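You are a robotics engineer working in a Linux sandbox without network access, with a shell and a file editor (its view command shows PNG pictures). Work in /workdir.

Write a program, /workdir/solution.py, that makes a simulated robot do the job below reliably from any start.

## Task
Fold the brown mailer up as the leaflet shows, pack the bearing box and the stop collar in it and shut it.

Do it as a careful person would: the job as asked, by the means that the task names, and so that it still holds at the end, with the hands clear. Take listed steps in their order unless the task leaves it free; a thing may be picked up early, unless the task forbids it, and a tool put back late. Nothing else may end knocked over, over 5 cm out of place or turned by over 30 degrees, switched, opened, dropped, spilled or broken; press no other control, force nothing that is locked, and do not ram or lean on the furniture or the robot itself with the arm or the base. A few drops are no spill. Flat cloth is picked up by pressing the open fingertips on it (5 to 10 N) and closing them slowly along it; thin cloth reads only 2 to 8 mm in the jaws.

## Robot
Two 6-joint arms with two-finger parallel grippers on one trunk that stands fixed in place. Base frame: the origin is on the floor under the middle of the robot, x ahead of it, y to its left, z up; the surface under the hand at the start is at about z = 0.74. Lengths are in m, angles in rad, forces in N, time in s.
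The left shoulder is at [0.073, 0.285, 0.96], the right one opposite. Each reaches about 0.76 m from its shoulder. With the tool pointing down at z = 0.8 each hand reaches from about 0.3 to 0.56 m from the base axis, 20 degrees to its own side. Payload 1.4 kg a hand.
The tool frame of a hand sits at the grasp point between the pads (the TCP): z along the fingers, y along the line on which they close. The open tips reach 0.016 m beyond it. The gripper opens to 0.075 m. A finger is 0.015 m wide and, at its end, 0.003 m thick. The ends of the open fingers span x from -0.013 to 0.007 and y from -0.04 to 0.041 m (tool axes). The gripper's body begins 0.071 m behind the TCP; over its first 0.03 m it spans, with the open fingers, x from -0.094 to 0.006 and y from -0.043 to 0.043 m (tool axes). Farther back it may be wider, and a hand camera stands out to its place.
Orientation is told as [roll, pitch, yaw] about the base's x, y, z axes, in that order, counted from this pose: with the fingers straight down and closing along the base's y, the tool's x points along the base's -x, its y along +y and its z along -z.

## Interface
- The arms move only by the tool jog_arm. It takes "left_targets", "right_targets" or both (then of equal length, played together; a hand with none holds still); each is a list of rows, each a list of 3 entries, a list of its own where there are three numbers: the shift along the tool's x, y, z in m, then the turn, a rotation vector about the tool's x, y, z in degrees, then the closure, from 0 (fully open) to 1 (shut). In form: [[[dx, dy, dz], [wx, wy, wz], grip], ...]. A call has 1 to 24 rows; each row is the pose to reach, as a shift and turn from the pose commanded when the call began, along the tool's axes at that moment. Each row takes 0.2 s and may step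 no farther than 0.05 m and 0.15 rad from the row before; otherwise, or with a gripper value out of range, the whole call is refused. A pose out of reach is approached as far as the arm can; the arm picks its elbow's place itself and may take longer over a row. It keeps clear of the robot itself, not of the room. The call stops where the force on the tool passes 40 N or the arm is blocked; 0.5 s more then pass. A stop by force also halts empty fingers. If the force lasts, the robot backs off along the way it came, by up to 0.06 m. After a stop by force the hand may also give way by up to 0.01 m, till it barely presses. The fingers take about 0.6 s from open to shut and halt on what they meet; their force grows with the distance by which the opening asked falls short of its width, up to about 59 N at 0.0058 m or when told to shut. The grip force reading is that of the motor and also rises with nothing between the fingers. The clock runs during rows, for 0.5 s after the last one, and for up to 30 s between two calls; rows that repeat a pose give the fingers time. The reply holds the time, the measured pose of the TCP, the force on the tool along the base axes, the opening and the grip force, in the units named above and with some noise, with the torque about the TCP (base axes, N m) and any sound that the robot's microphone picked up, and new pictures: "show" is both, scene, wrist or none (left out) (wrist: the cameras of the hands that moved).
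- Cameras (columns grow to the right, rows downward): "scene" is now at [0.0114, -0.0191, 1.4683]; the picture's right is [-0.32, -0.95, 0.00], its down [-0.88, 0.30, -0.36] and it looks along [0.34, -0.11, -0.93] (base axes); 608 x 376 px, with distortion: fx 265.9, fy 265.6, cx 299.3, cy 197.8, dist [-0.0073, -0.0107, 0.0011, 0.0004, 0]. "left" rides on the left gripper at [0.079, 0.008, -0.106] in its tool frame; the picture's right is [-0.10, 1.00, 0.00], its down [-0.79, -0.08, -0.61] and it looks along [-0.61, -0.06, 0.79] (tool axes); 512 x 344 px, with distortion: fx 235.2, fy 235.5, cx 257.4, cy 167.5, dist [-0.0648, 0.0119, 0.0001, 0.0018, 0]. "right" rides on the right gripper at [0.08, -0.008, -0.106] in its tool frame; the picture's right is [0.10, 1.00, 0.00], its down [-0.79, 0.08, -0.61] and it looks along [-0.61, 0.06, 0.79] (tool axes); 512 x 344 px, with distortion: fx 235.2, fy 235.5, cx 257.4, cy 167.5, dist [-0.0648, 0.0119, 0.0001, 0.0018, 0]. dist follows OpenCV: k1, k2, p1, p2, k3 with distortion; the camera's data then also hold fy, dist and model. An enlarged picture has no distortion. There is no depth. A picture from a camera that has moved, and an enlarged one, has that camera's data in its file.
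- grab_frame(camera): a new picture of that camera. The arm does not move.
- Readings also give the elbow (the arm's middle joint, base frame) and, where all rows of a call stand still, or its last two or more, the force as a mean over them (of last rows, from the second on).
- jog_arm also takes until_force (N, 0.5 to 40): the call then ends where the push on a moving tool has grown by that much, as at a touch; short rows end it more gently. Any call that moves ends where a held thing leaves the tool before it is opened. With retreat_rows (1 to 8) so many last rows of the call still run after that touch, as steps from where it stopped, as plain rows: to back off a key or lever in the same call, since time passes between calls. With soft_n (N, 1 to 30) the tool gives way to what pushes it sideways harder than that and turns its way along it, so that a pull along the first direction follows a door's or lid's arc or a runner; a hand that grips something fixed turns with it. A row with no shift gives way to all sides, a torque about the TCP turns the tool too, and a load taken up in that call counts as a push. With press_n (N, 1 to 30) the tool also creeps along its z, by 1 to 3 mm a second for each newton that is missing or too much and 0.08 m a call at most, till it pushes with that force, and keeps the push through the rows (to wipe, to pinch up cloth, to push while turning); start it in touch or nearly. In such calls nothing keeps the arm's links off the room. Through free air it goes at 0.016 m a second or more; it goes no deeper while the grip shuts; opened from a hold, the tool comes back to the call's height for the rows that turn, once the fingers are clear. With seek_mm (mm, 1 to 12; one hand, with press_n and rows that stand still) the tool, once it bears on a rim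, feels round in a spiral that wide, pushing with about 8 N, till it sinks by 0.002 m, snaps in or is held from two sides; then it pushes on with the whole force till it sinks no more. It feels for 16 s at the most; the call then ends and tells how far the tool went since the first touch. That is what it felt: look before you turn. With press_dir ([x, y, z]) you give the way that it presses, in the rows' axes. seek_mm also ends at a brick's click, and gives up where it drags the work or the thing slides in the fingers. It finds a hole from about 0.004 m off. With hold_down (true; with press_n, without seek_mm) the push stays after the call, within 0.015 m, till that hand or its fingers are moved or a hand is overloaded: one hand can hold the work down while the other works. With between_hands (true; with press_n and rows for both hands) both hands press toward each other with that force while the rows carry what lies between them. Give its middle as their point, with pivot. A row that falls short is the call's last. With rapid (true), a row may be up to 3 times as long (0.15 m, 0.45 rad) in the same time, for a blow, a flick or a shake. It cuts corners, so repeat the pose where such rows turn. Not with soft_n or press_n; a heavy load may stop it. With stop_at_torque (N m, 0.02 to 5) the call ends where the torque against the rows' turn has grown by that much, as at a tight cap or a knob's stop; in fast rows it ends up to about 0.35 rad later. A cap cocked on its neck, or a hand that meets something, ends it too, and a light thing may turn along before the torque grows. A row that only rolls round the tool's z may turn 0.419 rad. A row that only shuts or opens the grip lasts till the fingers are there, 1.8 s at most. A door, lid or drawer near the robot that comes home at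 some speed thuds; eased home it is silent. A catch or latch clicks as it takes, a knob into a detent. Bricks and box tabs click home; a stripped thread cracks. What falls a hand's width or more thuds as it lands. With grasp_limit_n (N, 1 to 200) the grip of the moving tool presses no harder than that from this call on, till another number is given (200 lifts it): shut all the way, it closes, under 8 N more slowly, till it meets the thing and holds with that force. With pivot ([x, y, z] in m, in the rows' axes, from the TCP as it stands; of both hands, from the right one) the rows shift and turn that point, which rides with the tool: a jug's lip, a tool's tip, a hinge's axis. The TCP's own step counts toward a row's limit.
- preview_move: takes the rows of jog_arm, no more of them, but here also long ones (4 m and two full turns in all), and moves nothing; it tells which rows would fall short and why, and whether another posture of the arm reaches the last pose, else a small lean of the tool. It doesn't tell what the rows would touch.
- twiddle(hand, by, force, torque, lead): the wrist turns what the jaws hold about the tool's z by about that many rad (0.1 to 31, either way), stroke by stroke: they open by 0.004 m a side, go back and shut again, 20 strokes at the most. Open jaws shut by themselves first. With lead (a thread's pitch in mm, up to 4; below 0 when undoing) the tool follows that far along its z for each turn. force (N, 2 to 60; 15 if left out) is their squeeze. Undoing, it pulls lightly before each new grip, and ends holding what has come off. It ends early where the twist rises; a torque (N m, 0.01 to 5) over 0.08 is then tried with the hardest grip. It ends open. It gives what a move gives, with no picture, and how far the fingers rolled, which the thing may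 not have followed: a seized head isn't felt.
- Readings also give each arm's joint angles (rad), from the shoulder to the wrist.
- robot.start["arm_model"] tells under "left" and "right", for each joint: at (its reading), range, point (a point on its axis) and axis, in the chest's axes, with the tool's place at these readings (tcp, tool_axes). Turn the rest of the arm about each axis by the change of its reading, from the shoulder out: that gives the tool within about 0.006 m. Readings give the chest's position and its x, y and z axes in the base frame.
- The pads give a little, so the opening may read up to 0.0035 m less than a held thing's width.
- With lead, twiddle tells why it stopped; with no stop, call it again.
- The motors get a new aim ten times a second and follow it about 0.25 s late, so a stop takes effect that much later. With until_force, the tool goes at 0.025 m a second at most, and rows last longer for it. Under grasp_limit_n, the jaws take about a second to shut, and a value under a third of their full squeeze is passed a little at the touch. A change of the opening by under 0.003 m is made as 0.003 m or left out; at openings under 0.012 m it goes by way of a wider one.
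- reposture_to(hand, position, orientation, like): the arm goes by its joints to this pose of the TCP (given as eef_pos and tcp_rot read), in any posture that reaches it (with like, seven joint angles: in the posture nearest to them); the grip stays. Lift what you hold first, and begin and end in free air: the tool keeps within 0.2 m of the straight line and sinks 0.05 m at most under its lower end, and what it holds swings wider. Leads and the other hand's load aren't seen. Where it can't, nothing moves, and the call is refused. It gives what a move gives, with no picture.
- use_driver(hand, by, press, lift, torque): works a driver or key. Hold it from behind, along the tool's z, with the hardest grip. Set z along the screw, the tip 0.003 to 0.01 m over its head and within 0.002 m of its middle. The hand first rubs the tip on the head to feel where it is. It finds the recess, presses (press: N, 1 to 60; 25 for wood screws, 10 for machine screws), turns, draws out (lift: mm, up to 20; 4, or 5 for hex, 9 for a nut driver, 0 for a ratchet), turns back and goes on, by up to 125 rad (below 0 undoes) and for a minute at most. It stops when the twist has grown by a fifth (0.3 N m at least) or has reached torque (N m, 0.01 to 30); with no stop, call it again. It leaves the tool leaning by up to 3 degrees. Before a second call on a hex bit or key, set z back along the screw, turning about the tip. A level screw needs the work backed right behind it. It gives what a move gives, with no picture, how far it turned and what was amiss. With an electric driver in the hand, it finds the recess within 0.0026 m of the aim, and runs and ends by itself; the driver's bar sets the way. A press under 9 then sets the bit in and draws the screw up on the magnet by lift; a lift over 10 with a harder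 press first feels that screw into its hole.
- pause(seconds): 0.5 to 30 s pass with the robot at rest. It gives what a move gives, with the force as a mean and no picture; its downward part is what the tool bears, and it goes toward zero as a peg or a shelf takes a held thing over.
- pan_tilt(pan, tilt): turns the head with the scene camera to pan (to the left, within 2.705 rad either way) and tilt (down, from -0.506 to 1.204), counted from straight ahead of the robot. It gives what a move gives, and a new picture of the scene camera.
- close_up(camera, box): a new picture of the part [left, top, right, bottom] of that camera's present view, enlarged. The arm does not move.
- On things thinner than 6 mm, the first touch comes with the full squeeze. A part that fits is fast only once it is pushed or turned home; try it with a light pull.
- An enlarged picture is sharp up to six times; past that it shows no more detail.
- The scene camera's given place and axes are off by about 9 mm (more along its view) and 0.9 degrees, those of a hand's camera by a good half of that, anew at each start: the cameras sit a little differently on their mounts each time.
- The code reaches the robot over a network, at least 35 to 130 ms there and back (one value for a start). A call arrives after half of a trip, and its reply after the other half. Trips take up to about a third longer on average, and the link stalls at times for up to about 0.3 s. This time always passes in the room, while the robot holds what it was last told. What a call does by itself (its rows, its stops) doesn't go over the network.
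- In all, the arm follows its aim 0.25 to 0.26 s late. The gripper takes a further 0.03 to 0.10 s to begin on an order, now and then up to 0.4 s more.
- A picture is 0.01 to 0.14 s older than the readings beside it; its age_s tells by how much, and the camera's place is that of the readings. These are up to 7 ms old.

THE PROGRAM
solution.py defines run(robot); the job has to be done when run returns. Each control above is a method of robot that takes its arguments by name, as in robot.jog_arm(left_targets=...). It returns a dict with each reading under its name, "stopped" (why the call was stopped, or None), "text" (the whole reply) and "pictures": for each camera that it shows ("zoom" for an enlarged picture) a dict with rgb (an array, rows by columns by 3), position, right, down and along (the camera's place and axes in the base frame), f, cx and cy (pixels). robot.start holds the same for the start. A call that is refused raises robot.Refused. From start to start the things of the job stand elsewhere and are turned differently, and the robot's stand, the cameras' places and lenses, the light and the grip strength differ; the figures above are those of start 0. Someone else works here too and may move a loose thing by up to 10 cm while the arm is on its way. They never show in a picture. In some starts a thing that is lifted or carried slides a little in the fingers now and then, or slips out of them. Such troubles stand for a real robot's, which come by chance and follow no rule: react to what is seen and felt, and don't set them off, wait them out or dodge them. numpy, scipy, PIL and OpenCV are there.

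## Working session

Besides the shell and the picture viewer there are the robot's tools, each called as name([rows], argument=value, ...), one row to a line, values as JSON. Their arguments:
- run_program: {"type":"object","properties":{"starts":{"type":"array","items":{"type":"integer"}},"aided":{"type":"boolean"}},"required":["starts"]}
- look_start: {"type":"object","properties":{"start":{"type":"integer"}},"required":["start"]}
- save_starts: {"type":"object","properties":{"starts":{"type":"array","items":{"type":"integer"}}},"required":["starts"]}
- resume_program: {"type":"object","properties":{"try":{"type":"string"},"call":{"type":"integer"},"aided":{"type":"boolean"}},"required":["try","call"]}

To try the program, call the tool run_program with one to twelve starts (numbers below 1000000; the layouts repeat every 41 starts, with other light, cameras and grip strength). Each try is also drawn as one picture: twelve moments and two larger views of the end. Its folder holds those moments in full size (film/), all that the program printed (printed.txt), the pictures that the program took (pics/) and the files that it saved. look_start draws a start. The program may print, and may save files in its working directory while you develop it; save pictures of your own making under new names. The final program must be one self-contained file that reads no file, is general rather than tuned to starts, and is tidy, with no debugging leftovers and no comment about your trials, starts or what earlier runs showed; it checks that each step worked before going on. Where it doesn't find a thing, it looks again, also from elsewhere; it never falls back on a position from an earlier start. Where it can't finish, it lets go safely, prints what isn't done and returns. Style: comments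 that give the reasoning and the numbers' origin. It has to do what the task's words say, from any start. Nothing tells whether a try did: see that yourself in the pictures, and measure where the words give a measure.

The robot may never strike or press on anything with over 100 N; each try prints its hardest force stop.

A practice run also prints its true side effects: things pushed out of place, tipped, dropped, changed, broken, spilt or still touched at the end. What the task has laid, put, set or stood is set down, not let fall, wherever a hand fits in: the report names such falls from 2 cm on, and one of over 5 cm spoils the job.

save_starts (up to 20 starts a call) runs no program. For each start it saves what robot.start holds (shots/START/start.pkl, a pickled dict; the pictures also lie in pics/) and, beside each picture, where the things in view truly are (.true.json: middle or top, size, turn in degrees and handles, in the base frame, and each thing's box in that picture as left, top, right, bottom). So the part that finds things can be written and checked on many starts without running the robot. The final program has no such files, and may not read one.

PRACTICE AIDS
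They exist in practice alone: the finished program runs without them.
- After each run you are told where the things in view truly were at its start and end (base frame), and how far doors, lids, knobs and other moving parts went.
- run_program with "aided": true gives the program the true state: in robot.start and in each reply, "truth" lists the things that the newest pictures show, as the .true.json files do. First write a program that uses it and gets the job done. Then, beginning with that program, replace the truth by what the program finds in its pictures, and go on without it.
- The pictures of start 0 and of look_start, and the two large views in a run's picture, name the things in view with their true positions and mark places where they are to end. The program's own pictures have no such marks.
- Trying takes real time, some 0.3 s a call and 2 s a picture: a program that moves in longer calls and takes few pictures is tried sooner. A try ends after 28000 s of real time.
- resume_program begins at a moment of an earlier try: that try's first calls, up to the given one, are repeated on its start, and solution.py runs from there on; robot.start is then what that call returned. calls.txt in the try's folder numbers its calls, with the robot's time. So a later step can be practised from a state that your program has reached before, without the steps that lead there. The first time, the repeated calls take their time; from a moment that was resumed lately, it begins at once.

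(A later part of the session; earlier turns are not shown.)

View /workdir/v/m.png

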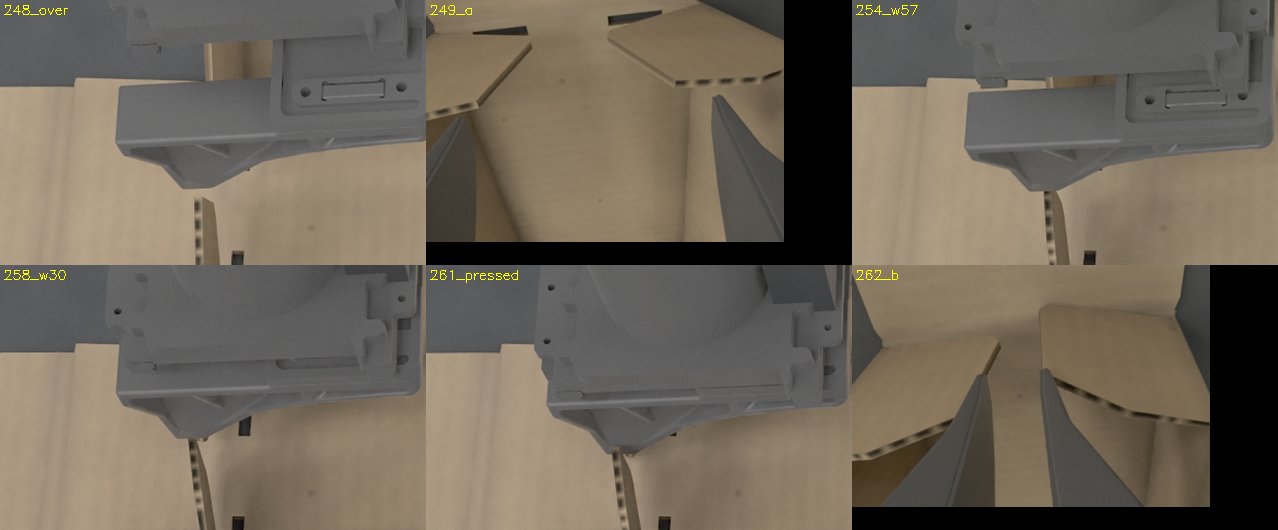

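```bash
cd /workdir && wc -l src/*.py && cat solution.py
```

```text
   98 src/a_geom.py
  125 src/b_arm.py
   89 src/c_mailer.py
  226 src/d_vision.py
    8 src/dev.py
  111 src/e_bench.py
   77 src/e_calib.py
  226 src/f_rig.py
  218 src/g_job.py
   97 src/h_fold.py
 1275 total
import sys; sys.path.insert(0,'/workdir/src')
from h_fold import *
def run(robot):
    j=Folder.restore(robot,'034_start17',246); rig=j.rig; R,Lh='right','left'; j.angles.update({'back':58,'front':64})
    W=lambda z,w,f=0,y=0: j.way(Lh,(95,y,z),(8,-3,90),w,0,(0,0,-f))
    rig.go({Lh:[W(130,75,0,5),W(74,75,0,6)]},step=30,settle=1); j.st('over',Lh); j.snap('over',60,(-90,0,60)); j.peek(Lh,'a',1,60)
    for z,w,f,y in ((66,75,3,6),(66,75,8,6),(65,66,8,4),(63,57,8,2),(60,48,8,1),(57,39,8,0),(54,30,8,0),(51,22,8,0),(48,16,8,0)):
        rig.go({Lh:W(z,w,f,y)},step=8,settle=1); j.st('press',Lh)
        if w in (57,30): j.snap('w%d'%w,60,(-90,0,60))
    j.snap('pressed',60,(-90,0,60)); j.peek(Lh,'b',1,60); j.save()
    robot.pan_tilt(pan=2.5,tilt=-0.5)
```

```bash
cd /workdir && cat src/h_fold.py && cat src/c_mailer.py
```

```text
from g_job import *  #DEV


def between(value, knots, *columns):
    return vec(*(np.interp(value, knots, column) for column in columns))


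class Folder(Job):
    def on(self, name, x, y, z=0, **angles):
        """A point of a panel's flat outline in the mailer frame, and the way that folds the panel."""
        T = panel_poses({**self.angles, **{n.replace('_', ' '): a for n, a in angles.items()}})[name]
        return apply(T, (x, y, z)), T[:3, 2]

    def bend(self, hand, path, start, end, force, most, stride=14):
        rig, angles = self.rig, np.arange(start - 20, end + 20.0)
        track, reached = np.array([path(a).point for a in angles]), start
        for _ in range(30):
            way = path(min(reached + stride, end + 4))
            rig.go({hand: way.but(force=force * way.force)}, step=14, settle=1)
            tip = rig.point(hand)
            reached = angles[np.linalg.norm(track - tip, axis=1).argmin()]
            self.st(f'bend {reached:.0f} f{force:.1f}', hand)
            force = max(force + 0.14 * (way.point - tip) @ way.force, 0)
            if reached >= end - 3 or force > most:
                break
        return reached

    def ease(self, hand, path, start, end):
        self.rig.go({hand: [path(a).but(force=0) for a in np.linspace(start, end, 6)[1:]]}, step=20)

    def front_wall(self, hand):
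        rig, other = self.rig, OTHER[hand]

        def path(x):
            def way(fold):
                lean = np.interp(fold, (20, 60, 110, 160), (28, 32, 25, 15))
                edge, push = self.on('front', x, -119, -CARD / 2, front=fold)
                along = vec(0, sin(lean), -cos(lean)) if fold < 90 - lean else vec(0, cos(fold), -sin(fold))
                width = np.interp(fold, (90, 120), (50, 10))
                return self.way(hand, edge + 11 * along, (np.interp(fold, (10, 50), (5, 18)), -lean, 90), width, 1, push)
            return way
        self.peel(hand, (55, -119), -90, 28, -18, squeeze=11)
        self.rest(hand)
        self.locate()
        self.hold(other, (55, -2), (28, 0, 90), 55, 28)
        rig.go({hand: [self.way(hand, p, (5, -28, 90), 50, 1) for p in ((55, -135, 70), (55, -130, 3), (55, -116, 3))]}, step=25)
        self.st('under', hand)
        reached = self.bend(hand, path(55), 8, 80, 3, 9)
        self.ease(hand, path(55), reached, 20)
        self.let_go(other, (10, 0, 100))
        self.hold(other, (168, 0), (40, 0, 90), OPENING, 30, height=110)
        rig.go({hand: path(-35)(20).but(force=0)}, step=25)
        reached = self.bend(hand, path(-35), 30, 140, 1, 8)
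        self.ease(hand, path(-35), reached, 62)
        self.let_go(hand)
        self.let_go(other)
        self.angles['front'] = 75

    def ear(self, hand, wall):
        s, knots = (-1 if wall == 'front' else 1), (0, 30, 60, 90, 120, 145, 165)
        leans = (((53, 48, 42, 40, 38, 35, 35), (-22, -26, -24, -12, -2, 6, 10), (-25, -35, -50, -65, -72, -75, -75)) if s < 0 else
                 ((58, 58, 57, 50, 40, 30, 22), (-12, -12, -13, -20, -30, -37, -39), (-12, -10, -15, -30, -45, -58, -68)))

        def path(fold, x=130, z=-4):
            point, push = self.on(f'right {wall} ear', x, 72 * s, z, **{f'right_{wall}_ear': fold})
            return self.way(hand, point, between(fold, knots, *leans), 0, 0, push)
        beside = path(0, 168, -14).but(force=0)
        self.rig.go({hand: [beside.raised(80), beside, path(0, 130, -14).but(force=0)]})
        self.st('behind', hand)
        reached = self.bend(hand, path, 0, 165, 1.3, 5, stride=24)
        self.snap(hand + wall, 120)
        self.ease(hand, path, reached, 75)
        self.rig.go({hand: [path(75, 135, -16).but(force=0), path(75, 135, -30).but(force=0).raised(70)]}, step=25)
        self.angles[f'{hand} {wall} ear'] = 85
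        self.st('free', hand)

    def astride(self, hand, point, tilt, lean, width, force=(0, 0, 0)):
        """The jaws across a side wall, tilted outward and leant toward the front; point is the inner tip."""
        return self.way(hand, point, attitude_of(turn(1, tilt) @ turn(0, lean) @ attitude(0, 0, 0)), width, 1, force)

    def raising(self, hand):
        def path(fold):
            curl, tilt, depth, lean, width = between(fold, (0, 20, 45, 95), (10, 24, 24, 24), (52, 52, 50, 42), (8, 10, 13, 22),
                                                     (8, 12, 18, 20), (0, 0, 0, 56))
            edge, push = self.on('right inner', 223, -8, -CARD / 2 - 2, right_outer=fold, right_top=curl / 3, right_inner=2 * curl / 3)
            slope = max(fold + curl, 90 - tilt)
            return self.astride(hand, edge - depth * vec(cos(slope), 0, sin(slope)), tilt, lean, width, push)
        return path

    def rolling(self, hand):
        def path(curl):
            outer, inner, tilt, y, lean, back = between(
                curl, (25, 60, 90, 120, 150, 180), (96, 98, 92, 90, 90, 90), (16, 38, 52, 66, 78, 90), (42, 36, 25, 14, 5, 0),
                (-8, -14, -20, -20, -20, -20), (20, 23, 26, 26, 26, 26), (108, 100, 96, 96, 95.5, 95))
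            point, push = self.on('right inner', 201, y, -CARD / 2 - 1, right_outer=outer, right_top=curl - inner, right_inner=inner)
            return self.astride(hand, point, tilt, lean, min((back - point[0]) / cos(tilt), OPENING), push)
        return path
from b_arm import *  #DEV


# ---------------------------------------------------------------- the mailer

def arc(x, y, radius, start, end, count):
    return [(x + radius * cos(a), y + radius * sin(a)) for a in np.linspace(start, end, count)]


def mirrored(half):
    return half + [(-x, y) for x, y in half[::-1]]


# The die cut, measured in enlarged pictures of the flat blank. The mailer frame has its
# origin under the middle of the base, x to the right, y toward the lid and z up.
CARD = 3.0
WALL_Y = 56.5       # creases of the front and back wall
WALL = 63.0         # height of all walls
EAR_X, EAR = 90.0, 51.0
SIDE_X = 93.3       # crease of an outer side wall
INNER_X, INNER = 163.0, 60.0
LID_Y, WING_X, TUCK_Y = 119.5, 82.0, 229.2


def cut_panels():
    """name: (parent, point on its crease, direction in which it lies from there, outline)"""
    panels = {
        'base': (None, (0, 0), (0, 0), mirrored([(SIDE_X, -WALL_Y), (SIDE_X, WALL_Y)])),
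        'front': ('base', (0, -WALL_Y), (0, -1),
                  mirrored([(EAR_X, -WALL_Y), (EAR_X, -119)] + arc(0, -119, 11, 0, 75, 4))),
        'back': ('base', (0, WALL_Y), (0, 1), mirrored([(EAR_X, WALL_Y), (EAR_X, LID_Y)])),
        'lid': ('back', (0, LID_Y), (0, 1), mirrored([(WING_X, LID_Y), (WING_X, TUCK_Y)])),
        'tuck': ('lid', (0, TUCK_Y), (0, 1), mirrored([(76.5, TUCK_Y)] + arc(56.5, 266, 20, 0, 90, 5)))}
    ear = [(90, 59.5), (137, 59.5), (141, 63), (141, 103), (117, 116.5), (90, 117.5)]
    inner = [(163, 53.5), (223, 50.5), (223, 40), (226, 38), (226, 20), (223, 18)]
    for s, side in ((1, 'right '), (-1, 'left ')):
        for name, parent, x, outline in (
                ('back ear', 'back', EAR_X, ear),
                ('front ear', 'front', EAR_X, [(x, -y) for x, y in ear]),
                ('outer', 'base', SIDE_X, [(93.3, -57.5), (156.3, -57.5), (156.3, 57.5), (93.3, 57.5)]),
                ('top', side + 'outer', SIDE_X + WALL, [(156.3, -57.5), (163, -57.5), (163, 57.5), (156.3, 57.5)]),
                ('inner', side + 'top', INNER_X, inner + [(x, -y) for x, y in inner[::-1]]),
                ('wing', 'lid', WING_X, [(82, 123), (90, 123), (106, 130), (122, 144), (131, 157), (134.5, 168),
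                                         (134.5, 205), (82, 222.5)])):
            panels[side + name] = (parent, (s * x, 0), (s, 0), [(s * x, y) for x, y in outline])
    return panels


PANELS = cut_panels()


def panel_poses(angles):
    """For each panel, the pose that takes its flat outline to the mailer frame.

    The creases lie in the middle of the card, which is z = 0 of the flat outline."""
    poses = {}
    for name, (parent, crease, way, _) in PANELS.items():
        if parent is None:
            poses[name] = pose(p=CARD / 2 * UP)
            continue
        fold, crease = angles.get(name, 0), vec(*crease, 0)
        R = turn(1, -fold * way[0]) if way[0] else turn(0, fold * way[1])
        poses[name] = poses[parent] @ pose(R, crease - R @ crease)
    return poses


def edge_samples(outline, step=7):
    """Points along an outline, with the outward normal at each."""
    corners = np.array(outline, float)
    following = np.roll(corners, -1, 0)
    hand = np.sign(np.sum(corners[:, 0] * following[:, 1] - corners[:, 1] * following[:, 0]))
    points, normals = [], []
    for a, b in zip(corners, following):
        count = int(round(np.linalg.norm(b - a) / step))
        along = unit(b - a)
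        points += [(*(a + (b - a) * (i + 0.5) / count), 0) for i in range(count)]
        normals += [(hand * along[1], -hand * along[0], 0)] * count
    return np.array(points), np.array(normals)


def dense_outline(outline, step=25):
    """The outline in short pieces, which stay straight enough under a lens's distortion."""
    corners = [vec(x, y, 0) for x, y in outline]
    return np.vstack([np.linspace(a, b, int(np.linalg.norm(b - a) / step) + 1, endpoint=False)
                      for a, b in zip(corners, corners[1:] + corners[:1])])


EDGES = {name: edge_samples(panel[3]) for name, panel in PANELS.items()}
RINGS = {name: dense_outline(panel[3]) for name, panel in PANELS.items()}
```

```bash
cd /workdir && cat src/f_rig.py && cat src/g_job.py
```

```text
from e_bench import *  #DEV
import pickle  #DEV


# ---------------------------------------------------------------- moving and looking

# Moves are written in a frame that lies on the bench, mostly the mailer's. AHEAD is the
# frame of a mailer that squarely faces the robot: x to the robot's right, y away from it.
AHEAD = -90.0
UPRIGHT = turn(2, -AHEAD) @ TOOL_DOWN      # fingers down, closing along x, camera toward -y


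def attitude(lean_x, lean_y, roll):
    """An upright hand, rolled about the vertical and then leant over toward +x and +y."""
    return rot((-lean_y, lean_x, 0)) @ turn(2, roll) @ UPRIGHT


def attitude_of(R):
    back = -R[:, 2]
    lean = back[:2] * np.degrees(np.arccos(np.clip(back[2], -1, 1))) / (np.linalg.norm(back[:2]) + 1e-9)
    camera = rot((-lean[1], lean[0], 0)).T @ R[:, 0]
    return vec(*lean, np.degrees(np.arctan2(camera[0], -camera[1])))


class Way:
    """A waypoint in the base frame, kept as numbers that may be interpolated.

    point is where the tip of one finger's pad (finger = 1 or -1, along the tool's y) or the
    middle between both tips (0) is to be, and force is what it is to exert there."""

    def __init__(self, numbers):
        self.numbers = numbers
        self.point, self.force = numbers[0:3], numbers[3:6]
        self.width, self.offset = numbers[9], vec(0, numbers[10], TIP)
        R = turn(2, AHEAD) @ attitude(*numbers[6:9])
        self.pose = pose(R, self.point - R @ self.offset)

    @staticmethod
    def at(place, point, lean, width=0, finger=0, force=(0, 0, 0)):
        """From a point, lean (x, y, roll) and force given in the frame at place."""
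        frame, extra = on_table(place), wrap(place[2] - AHEAD)
        lean = turn(2, extra) @ vec(*lean) + extra * UP
        return Way(np.r_[apply(frame, point), frame[:3, :3] @ force, lean, width, finger * width / 2])

    @staticmethod
    def of(T, width):
        """From a pose of the tool in the base frame."""
        return Way(np.r_[apply(T, TIP * UP), 0, 0, 0, attitude_of(turn(2, -AHEAD) @ T[:3, :3]), width, 0])

    def raised(self, height):
        return self.but(self.point + height * UP)

    def toward(self, other, share):
        return Way(self.numbers + share * (other.numbers - self.numbers))

    def but(self, point=None, force=None, width=None):
        numbers = self.numbers.copy()
        for part, value in ((slice(0, 3), point), (slice(3, 6), force)):
            if value is not None:
                numbers[part] = value
        if width is not None:
            numbers[9:] = width, numbers[10] * width / max(self.width, 1e-6)
        return Way(numbers)


class Rig:
    """The robot, with moves through true waypoints and pictures with true poses."""

    def __init__(self, robot):
        self.robot, self.reply = robot, robot.start
        self.arms = {hand: Arm(hand) for hand in SIDE}
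        self.calibration = Calibration(self.arms)
        self.commanded, self.way, self.gripping = {}, {}, set()
        self.overview = self.bench = None
        self.calls, self.truth = 0, {}  #DEV
        for hand in SIDE:
            self.take_pose(hand)

    def call(self, name, **arguments):
        self.calls += 1  #DEV
        reply = getattr(self.robot, name)(**arguments)
        if 'left_joint angles' in reply:
            self.reply = reply
        self.note(name, reply)  #DEV
        return reply

    def joints(self, hand):
        return self.arms[hand].joints(self.reply)

    def width(self, hand):
        return 1000 * self.reply[hand + '_grip_width']

    def load(self, hand):
        """Force on the tool along the base axes."""
        return np.array(self.reply.get(hand + '_mean force', self.reply[hand + '_contact_force']), float)

    def tool(self, hand):
        return self.arms[hand].true_pose(self.joints(hand), load=self.load(hand))

    def point(self, hand):
        """Where the point of the present waypoint has truly got to."""
        return apply(self.tool(hand), self.way[hand].offset)

    def take_pose(self, hand):
        """Goes on from where the arm stands, as the robot does after a stop."""
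        T, width = self.arms[hand].true_pose(self.joints(hand)), self.width(hand)
        old = self.way.get(hand)
        offset = old.offset if old else TIP * UP
        self.commanded[hand] = self.arms[hand].chain(self.joints(hand))[0]
        self.way[hand] = Way(np.r_[apply(T, offset), 0, 0, 0, attitude_of(turn(2, -AHEAD) @ T[:3, :3]),
                                   old.width if old else width, offset[1]])

    def aim(self, hand, way):
        return self.arms[hand].aim(way.pose, way.point, way.force)

    def go(self, paths, step=45, settle=0, **options):
        """Plays {hand: waypoints} together, step mm in each row of 0.2 s; tells whether it got through."""
        paths = {hand: path if isinstance(path, list) else [path] for hand, path in paths.items()}
        rows, now = [], {hand: self.way[hand] for hand in paths}
        for i in range(max(map(len, paths.values()))):
            goal = {hand: path[min(i, len(path) - 1)] for hand, path in paths.items()}
            count = 1
            for hand in paths:
                before = self.aim(hand, now[hand]) if rows else self.commanded[hand]
                change = as_nudge(inverse(before) @ self.aim(hand, goal[hand]))
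                # 8 degrees keep a row within the 0.15 rad that it may turn
                count = max(count, np.linalg.norm(change[:3]) / step, np.linalg.norm(change[3:]) / 8)
                if goal[hand].force.any():      # the jaws act sooner than the arm, so in touch they go slowly
                    count = max(count, abs(goal[hand].width - now[hand].width) / 4)
            count = int(np.ceil(count - 0.01))
            rows += [{hand: now[hand].toward(goal[hand], (k + 1) / count) for hand in paths} for k in range(count)]
            now = goal
        return self.play(rows + rows[-1:] * settle, **options)

    def play(self, rows, **options):
        """Sends rows of waypoints, split where one would step too far, 24 to a call."""
        hands, steps = list(rows[0]), []
        before = {hand: self.commanded[hand] for hand in hands}
        for row in rows:
            change = {hand: as_nudge(inverse(before[hand]) @ self.aim(hand, row[hand])) for hand in hands}
            count = int(max(max(np.linalg.norm(c[:3]) / 49, np.linalg.norm(c[3:]) / 8.5) for c in change.values())) + 1
            steps += [(row, {hand: before[hand] @ nudge(change[hand] * (k + 1) / count) for hand in hands})
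                      for k in range(count)]
            before = steps[-1][1]
        self.check(rows)  #DEV
        for first in range(0, len(steps), 24):
            chunk, targets = steps[first:first + 24], {}
            for hand in hands:
                shifts = [as_nudge(inverse(self.commanded[hand]) @ poses[hand]) for _, poses in chunk]
                targets[hand + '_targets'] = [
                    [(shift[:3] / 1000).tolist(), shift[3:].tolist(),
                     1.0 if hand in self.gripping else float(np.clip(1 - row[hand].width / OPENING, 0, 1))]
                    for shift, (row, _) in zip(shifts, chunk)]
                self.way[hand], self.commanded[hand] = chunk[-1][0][hand], chunk[-1][1][hand]
            if self.call('jog_arm', **targets, **options)['stopped']:
                for hand in SIDE:
                    self.take_pose(hand)
                return False
        return True

    def room(self, hand, poses, width=OPENING):
        """Clearance of the hand in each pose from shelf, leaflet and joint limits (3 mm to the degree)."""
        points = apply(poses, hand_points(width))
        shelf = np.linalg.norm(np.maximum(np.maximum(SHELF.min(0) - points, points - SHELF.max(0)), 0), axis=-1)
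        gaps = np.minimum(shelf - 8, self.bench.leaflet_gap(points) if self.bench else 99)
        return np.minimum(gaps.min(-1), 3 * self.arms[hand].margin(poses))

    def room_along(self, hand, ways):
        return self.room(hand, np.array([way.pose for way in ways])).min()

    def picture(self, data, hand=None):
        """A picture with its true pose and the robot's own parts marked."""
        picture = Picture(data)
        picture.arm = self.arms.get(hand)
        if hand:
            picture.joints = self.joints(hand)
            picture.mount = inverse(picture.arm.chain(picture.joints)[0]) @ picture.told
        picture.pose = self.calibration.camera(picture)
        solids = [SHELF]
        for name, arm in self.arms.items():
            solids += arm.solids(self.joints(name), self.width(name))
        picture.hide(solids, 6 if hand else int(picture.focal[0] / 130))
        self.pictures = getattr(self, 'pictures', [])[-3:] + [picture]  #DEV
        return picture

    def hand_picture(self, hand):
        return self.picture(self.call('grab_frame', camera=hand)['pictures'][hand], hand)

    def scene_picture(self):
        """The head looks straight ahead and as far down as it can, and is never moved again."""
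        self.overview = self.picture(self.call('pan_tilt', pan=0.0, tilt=1.2)['pictures']['scene'])
        return self.overview

    def close_up(self, points):
        """An enlarged part of the scene camera's view that holds these points."""
        pixels = self.overview.project(points)
        middle, half = (pixels.max(0) + pixels.min(0)) / 2, (pixels.max(0) - pixels.min(0)) / 2 + 6
        size = vec(*self.overview.size[::-1]) - 1
        half = np.minimum(max(half / size) * size, size / 2)
        middle = np.clip(middle, half, size - half)
        box = [int(round(v)) for v in (*(middle - half), *(middle + half))]
        return self.picture(self.call('close_up', camera='scene', box=box)['pictures']['zoom'])
    #DEV<
    def note(self, name, reply):
        for t in reply.get('truth') or []: self.truth[t['name'].replace('brown mailer ','')]=t
        self.fresh=[t['name'].replace('brown mailer ','') for t in reply.get('truth') or []]
        if reply.get('stopped'): log('STOP',self.calls,reply['stopped'])
        for line in reply['text'].splitlines():
            if line and not line.startswith(('t:','left_','right_','chest','head','truth','{','[')) and not any(k in line for k in('picture','joints allow','taken','cx and cy')) and len(line)<400: log('  >',self.calls,line)
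    def check(self, rows):
        for hand in rows[0]:
            m=min(self.arms[hand].margin(r[hand].pose) for r in rows)
            if m<2: log('REACH',self.calls+1,hand,round(m,1),*[self.arms[hand].solve(r[hand].pose)[0].round() for r in rows if self.arms[hand].margin(r[hand].pose)==m][:1])
            if m<-4: raise Failed('reach')
        import sys; sys.path.insert(0,'/workdir'); from plan import handpts,cKDTree
        worst={}
        for r in rows:
            W={**self.way,**r}; P={h:apply(W[h].pose,handpts(int(round(W[h].width/5)*5))) for h in SIDE}
            d={'hands':cKDTree(P['left'][::2]).query(P['right'][::2],distance_upper_bound=40)[0].min()-8}
            for h in r:
                far=np.linalg.norm(P[h]-apply(W[h].pose,TIP*UP),axis=1)>55
                d['table '+h]=P[h][far,2].min()-TABLE+5; d['shelf '+h]=np.linalg.norm(np.maximum(np.maximum(SHELF.min(0)-P[h],P[h]-SHELF.max(0)),0),axis=1).min()
            for k,v in d.items(): worst[k]=min(worst.get(k,99),v)
        bad={k:round(v) for k,v in worst.items() if v<14}
        if bad: log('NEAR',self.calls+1,bad)
    #DEV>
from f_rig import *  #DEV


# ---------------------------------------------------------------- the job

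class Job:
    def __init__(self, robot):
        self.rig = Rig(robot)
        self.place, self.angles = None, {}
        self.items = goods()

    def rest(self, *hands, out=300):
        self.rig.go({hand: Way.at((0, 0, AHEAD), (-out * SIDE[hand], 340, 210), (0, 0, 0), OPENING) for hand in hands or SIDE})

    def stand_aside(self):
        self.rig.go({hand: [Way.at((0, 0, AHEAD), (-420 * s, 340, 215), (0, -10, 0), OPENING),
                            Way.at((0, 0, AHEAD), (-600 * s, 240, 220), (20 * s, -10, 40 * s), OPENING)]
                     for hand, s in SIDE.items()})

    def see(self, item, picture, around=None):
        """Looks for the item in a picture and notes its place; tells whether it was found."""
        spot = item.spot(picture, self.rig.bench, around)
        if spot is not None and picture is self.rig.overview:
            picture = self.rig.close_up(block((-65, 65), (-65, 65), (0,)) + (*spot, TABLE))
        place = None if spot is None else item.fit(picture, spot)
        if place is not None:
            item.place = place
        return place is not None

    def grasps(self, item, place, pitches):
        """Ways to hold the item at place, the jaws level and square to its sides: (roll, pitch, way)."""
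        turns = np.arange(0, 360, 15) if item.round else np.arange(0, 360, 90) + place[2] - AHEAD
        return [(roll, pitch, Way.at((*place[:2], AHEAD), (0, 0, 4 + 6 * abs(sin(pitch))),
                                     (pitch * sin(roll), -pitch * cos(roll), roll), OPENING))
                for roll in wrap(turns) for pitch in pitches]

    def pick(self, item, hand, pitches):
        rig = self.rig
        for _ in range(6):
            def merit(grasp):
                roll, pitch, way = grasp
                return min(rig.room_along(hand, [way, way.raised(30), way.raised(70)]), 40) - 0.2 * abs(pitch) - 0.05 * abs(roll)
            aimed = item.place
            roll, pitch, way = max(self.grasps(item, aimed, pitches), key=merit)
            way = way.but(way.point - 8 * way.pose[:3, 2] / way.pose[2, 2] * (1, 1, 0))
            log('grasp', roll, pitch, merit((roll, pitch, way)))
            rig.go({hand: way.raised(60)}, settle=1)
            if not self.see(item, rig.hand_picture(hand), aimed):
                raise Failed('item')
            change = item.place - aimed
            if np.linalg.norm(change[:2]) > 15 or (not item.round and abs((change[2] + 45) % 90 - 45) > 6):
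                continue
            way = way.but(way.point + (*change[:2], 0))
            rig.go({hand: [way.raised(30), way]}, step=15, settle=1)
            self.st('down', hand)
            rig.gripping.add(hand)
            rig.go({hand: way}, settle=4, grasp_limit_n=item.squeeze)
            self.st('grip', hand)
            if abs(rig.width(hand) - item.width + 1.5) < 4:
                return roll, pitch, way
            self.release(hand)
        raise Failed('pick')

    def release(self, hand, width=OPENING, rise=60):
        rig = self.rig
        rig.gripping.discard(hand)
        way = rig.way[hand].but(width=width)
        rig.go({hand: [way] * 3 + [way.raised(rise)]}, step=20, grasp_limit_n=200)

    def park(self, item, hand, spot):
        rig = self.rig
        roll, pitch, way = self.pick(item, hand, (-20, 0, 20))
        goal = way.but(way.point + (*(spot - item.place[:2]), 0))
        rig.go({hand: [way.raised(14), goal.raised(14)]}, step=20)
        self.st('carried', hand)
        rig.go({hand: goal.raised(-2)}, step=8, settle=1)
        self.st('set', hand)
        self.release(hand)
        self.see(item, rig.hand_picture(hand), spot)

    def find_mailer(self):
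        rig = self.rig
        self.rest(out=420)
        picture = rig.scene_picture()
        place, share = match_blank(picture, vec(400, -50), 300, np.arange(-180, 180, 4))
        log('blank', place, share)
        self.place = place

    def calibrate(self, leans):
        rig, calibration = self.rig, self.rig.calibration
        calibration.places.append(self.place)
        calibration.add(rig.close_up(np.vstack(footprint(self.place, {}))))
        spots = apply(on_table(self.place), [(0, y, 0) for y in range(0, 161, 20)])
        for hand in SIDE:
            s = -SIDE[hand]
            for (lean_x, lean_y, roll), height in leans:
                lean = (s * lean_x, lean_y, s * roll)
                sight = attitude(*lean) @ (-73, 0, 122)
                ways = [Way.at((*spot[:2], AHEAD), height * sight / sight[2], lean, OPENING) for spot in spots]
                ways = [way for way in ways if rig.room(hand, way.pose) > 12]
                if ways:
                    rig.go({hand: min(ways, key=lambda way: abs(way.point[0] - 400))}, settle=2)
                    calibration.add(rig.hand_picture(hand))
            self.rest(hand)
        self.place = calibration.places[-1]
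        rig.overview.pose = calibration.camera(rig.overview)
        log('calibrated', calibration.cost, self.place, *('\n' + str(a.errors.round(1)) for a in rig.arms.values()))

    def locate(self, names=(), spread=15, angle_spread=20):
        rig = self.rig
        picture = rig.close_up(np.vstack(footprint(self.place, self.angles)))
        camera = inverse(picture.pose)

        def model(x):
            frame = camera @ on_table(x[:3])
            return [{n: frame @ T for n, T in panel_poses({**self.angles, **dict(zip(names, x[3:]))}).items()}]
        fit = EdgeFit([picture], model, np.r_[self.place, [self.angles.get(n, 0) for n in names]],
                      [spread, spread, spread / 3] + [angle_spread] * len(names), (20, 14, 9, 5, 3, 2))
        log('locate', fit.x.round(1), 'moved', (fit.x[:3] - self.place).round(1), fit.count(), round(fit.share(), 2), self.true())
        self.place = fit.x[:3]
        self.angles.update(zip(names, fit.x[3:]))

    def way(self, hand, point, lean, width=0, finger=0, force=(0, 0, 0)):
        """A waypoint in the mailer frame, written for the right hand and mirrored for the left."""
        s = -SIDE[hand]
        flip = vec(s, 1, 1)
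        return Way.at(self.place, flip * point, vec(s, 1, s) * lean, width, s * finger, flip * force)

    def tip(self, hand):
        """Where the hand's point is, in the coordinates of way()."""
        return apply(inverse(on_table(self.place)), self.rig.point(hand)) * (-SIDE[hand], 1, 1)

    def hold(self, hand, spot, lean=(25, 0, 90), width=OPENING, force=20, height=70):
        rig, spot = self.rig, vec(*spot, CARD)
        rig.go({hand: [self.way(hand, spot + z * UP, lean, width) for z in (height, 12)]})
        rig.go({hand: [self.way(hand, spot, lean, width, 0, (0, 0, -f)) for f in (2, force)]}, step=12, settle=1)
        self.st('hold', hand)

    def let_go(self, hand, shift=(0, 0, 60)):
        rig = self.rig
        here = rig.way[hand].but(rig.point(hand), (0, 0, 0))
        shift = turn(2, self.place[2]) @ (vec(-SIDE[hand], 1, 1) * shift)
        rig.go({hand: [here, here.but(here.point + shift)]}, step=25)

    def peel(self, hand, edge, heading, to, lean=0, squeeze=15, press=26):
        rig, edge, out = self.rig, vec(*edge, 0), vec(cos(heading), sin(heading), 0)
        inner = -1 if heading < -45 else 1
        level = rot(lean * out) @ attitude(0, 0, heading + 90 * (1 - inner))

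        def way(point, tilt, width, force=0):
            return self.way(hand, point, attitude_of(rot(tilt * np.cross(out, UP)) @ level), width, inner, -force * UP)
        anchor = edge + (5 - OPENING) * out + (CARD + 6 * abs(sin(lean))) * UP
        rig.go({hand: [way(anchor + 70 * UP, -3, OPENING), way(anchor + 10 * UP, -3, OPENING)]})
        rig.go({hand: [way(anchor, -4, OPENING, 2), way(anchor, -5, OPENING, press)]}, step=10, settle=1)
        self.st('down', hand)
        rig.gripping.add(hand)
        rig.go({hand: way(anchor, -5, OPENING - 5, press)}, settle=4, grasp_limit_n=squeeze)
        self.st('closed', hand)
        width = rig.width(hand)
        # the inner finger has drawn the card along until its edge met the outer one
        drawn = ((self.tip(hand) - edge) @ out + width) * out * (-SIDE[hand], 1, 1)
        rig.play([{hand: way(anchor, tilt, width, press)} for tilt in np.linspace(-5, to, 12)[1:]])
        self.st('tilted', hand)
        rig.gripping.discard(hand)
        rig.go({hand: [way(anchor, to, OPENING, 8)] * 2}, settle=2, grasp_limit_n=200)
        self.let_go(hand)
        self.place = self.place + turn(2, self.place[2]) @ drawn

    def slide(self, goal, corners, squeeze=3):
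        rig, place = self.rig, self.place
        change = vec(*(goal[:2] - place[:2]), wrap(goal[2] - place[2]))

        def tip(hand, share, back, z, push=0, down=0, drag=0):
            spot, inward = vec(*corners[hand][:2], 0), vec(cos(corners[hand][2]), sin(corners[hand][2]), 0)
            here, ahead = on_table(place + share * change), on_table(place + (share + 0.01) * change)
            force = push * here[:3, :3] @ unit(sum(vec(*c[:2], 0) for c in corners.values()) - 2 * spot)
            force += drag * unit(apply(ahead, spot) - apply(here, spot)) - down * UP
            return self.upright(hand, apply(here, spot - back * inward + z * UP)).but(force=force)
        rig.go({h: [tip(h, 0, 14, 60), tip(h, 0, 14, 10)] for h in SIDE})
        rig.go({h: [tip(h, 0, 14, -1, 0, 2), tip(h, 0, 0, -1, squeeze + 1, 2)] for h in SIDE}, step=7, settle=1)
        self.st('in')
        rig.go({h: [tip(h, k, 0, -1, squeeze, 2, 2.2) for k in np.linspace(0, 1, 6)[1:]] for h in SIDE}, step=12, settle=2)
        self.place = np.array(goal, float)
        self.st('slid')
        rig.go({h: [tip(h, 1, 0, 0), tip(h, 1, 10, 8), tip(h, 1, 14, 60)] for h in SIDE}, step=20)

    @staticmethod
    def upright(hand, point):
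        """A shut hand at a point of the bench, leaning just a little for reach or off the shelf."""
        away = point[:2] - (60, 300 * SIDE[hand])
        lean = np.interp(np.linalg.norm(away), (400, 500), (0, -12)) * unit(away) + (np.interp(point[0], (200, 260), (12, 0)), 0)
        return Way(np.r_[point, 0, 0, 0, -lean[1], lean[0], -60 * SIDE[hand] + 0.4 * angle(away[1], away[0]), 0, 0])

    def snap(self, tag, half=170, centre=(0, 0, 40)):  #DEV
        p = self.rig.close_up(apply(on_table(self.place), block((-half, half), (-half * .6, half * .6), (0,)) + centre))  #DEV
        cv2.imwrite(f'{self.rig.calls:03d}_{tag}.png', p.rgb[..., ::-1].astype(np.uint8))  #DEV
    #DEV<
    def peek(self,hand,tag,k=1,half=22):
        rig=self.rig; c=Picture(rig.robot.start['pictures'][hand]) if False else None
        T=rig.way[hand].offset*(1,k,1); a=rig.arms[hand]; s=-SIDE[hand]
        R=np.column_stack([(0.1*s,1,0),(-.79,.08*s,-.61),(-.61,.06*s,.79)]); q=R.T@(T+(3,0,0)-vec(79.5,-8*s,-106)); u=vec(257,167)+235*q[:2]/q[2]
        r=rig.call('close_up',camera=hand,box=[int(u[0]-half*1.5),int(u[1]-half),int(u[0]+half*1.5),int(u[1]+half)])
        cv2.imwrite(f'{rig.calls:03d}_{tag}.png',r['pictures']['zoom']['rgb'][...,::-1])
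    def true(self):
        T=self.rig.truth; ab=lambda n:''.join(w[0] for w in n.split()).upper() if ' ' in n else n
        if 'brown mailer' not in T: return ''
        m=T['brown mailer']
        return '| '+' '.join(f"{ab(n)}={T[n]['now']:.0f}" for n in sorted(self.rig.fresh) if 'now' in T[n] and abs(T[n]['now'])>0.6)+f" M{[round(1000*c) for c in m['centre']]} {m['yaw']}"+(f" tilt {m['tilt']}" if m['tilt'] else '')
    def st(self,tag,*hands):
        rig=self.rig; F=inverse(on_table(self.place))
        log(rig.calls,f"{rig.reply['t']:.0f}s",tag,*(f"{h[0]} {apply(F,rig.point(h)).round(1)} e{(F[:3,:3]@(rig.point(h)-rig.way[h].point)).round(0)} F{(F[:3,:3]@rig.load(h)).round(1)} w{rig.width(h):.1f}" for h in hands or SIDE),self.true())
    def save(self,tag=''):
        r=self.rig.robot; self.rig.robot=None; rep=self.rig.reply; self.rig.reply={k:v for k,v in rep.items() if k!='pictures'}
        pickle.dump(self,open(f'state_{self.rig.calls}.pkl','wb')); self.rig.robot=r; log('SAVED',self.rig.calls,tag)
    @classmethod
    def restore(cls,robot,run,n):
        j=pickle.load(open(f'/workdir/runs/{run}/state_{n}.pkl','rb')); j.__class__=cls; j.rig.robot=robot; j.rig.gripping=getattr(j.rig,'gripping',set()); j.items=getattr(j,'items',goods()); j.rig.bench=getattr(j.rig,'bench',None); return j
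    #DEV>
```

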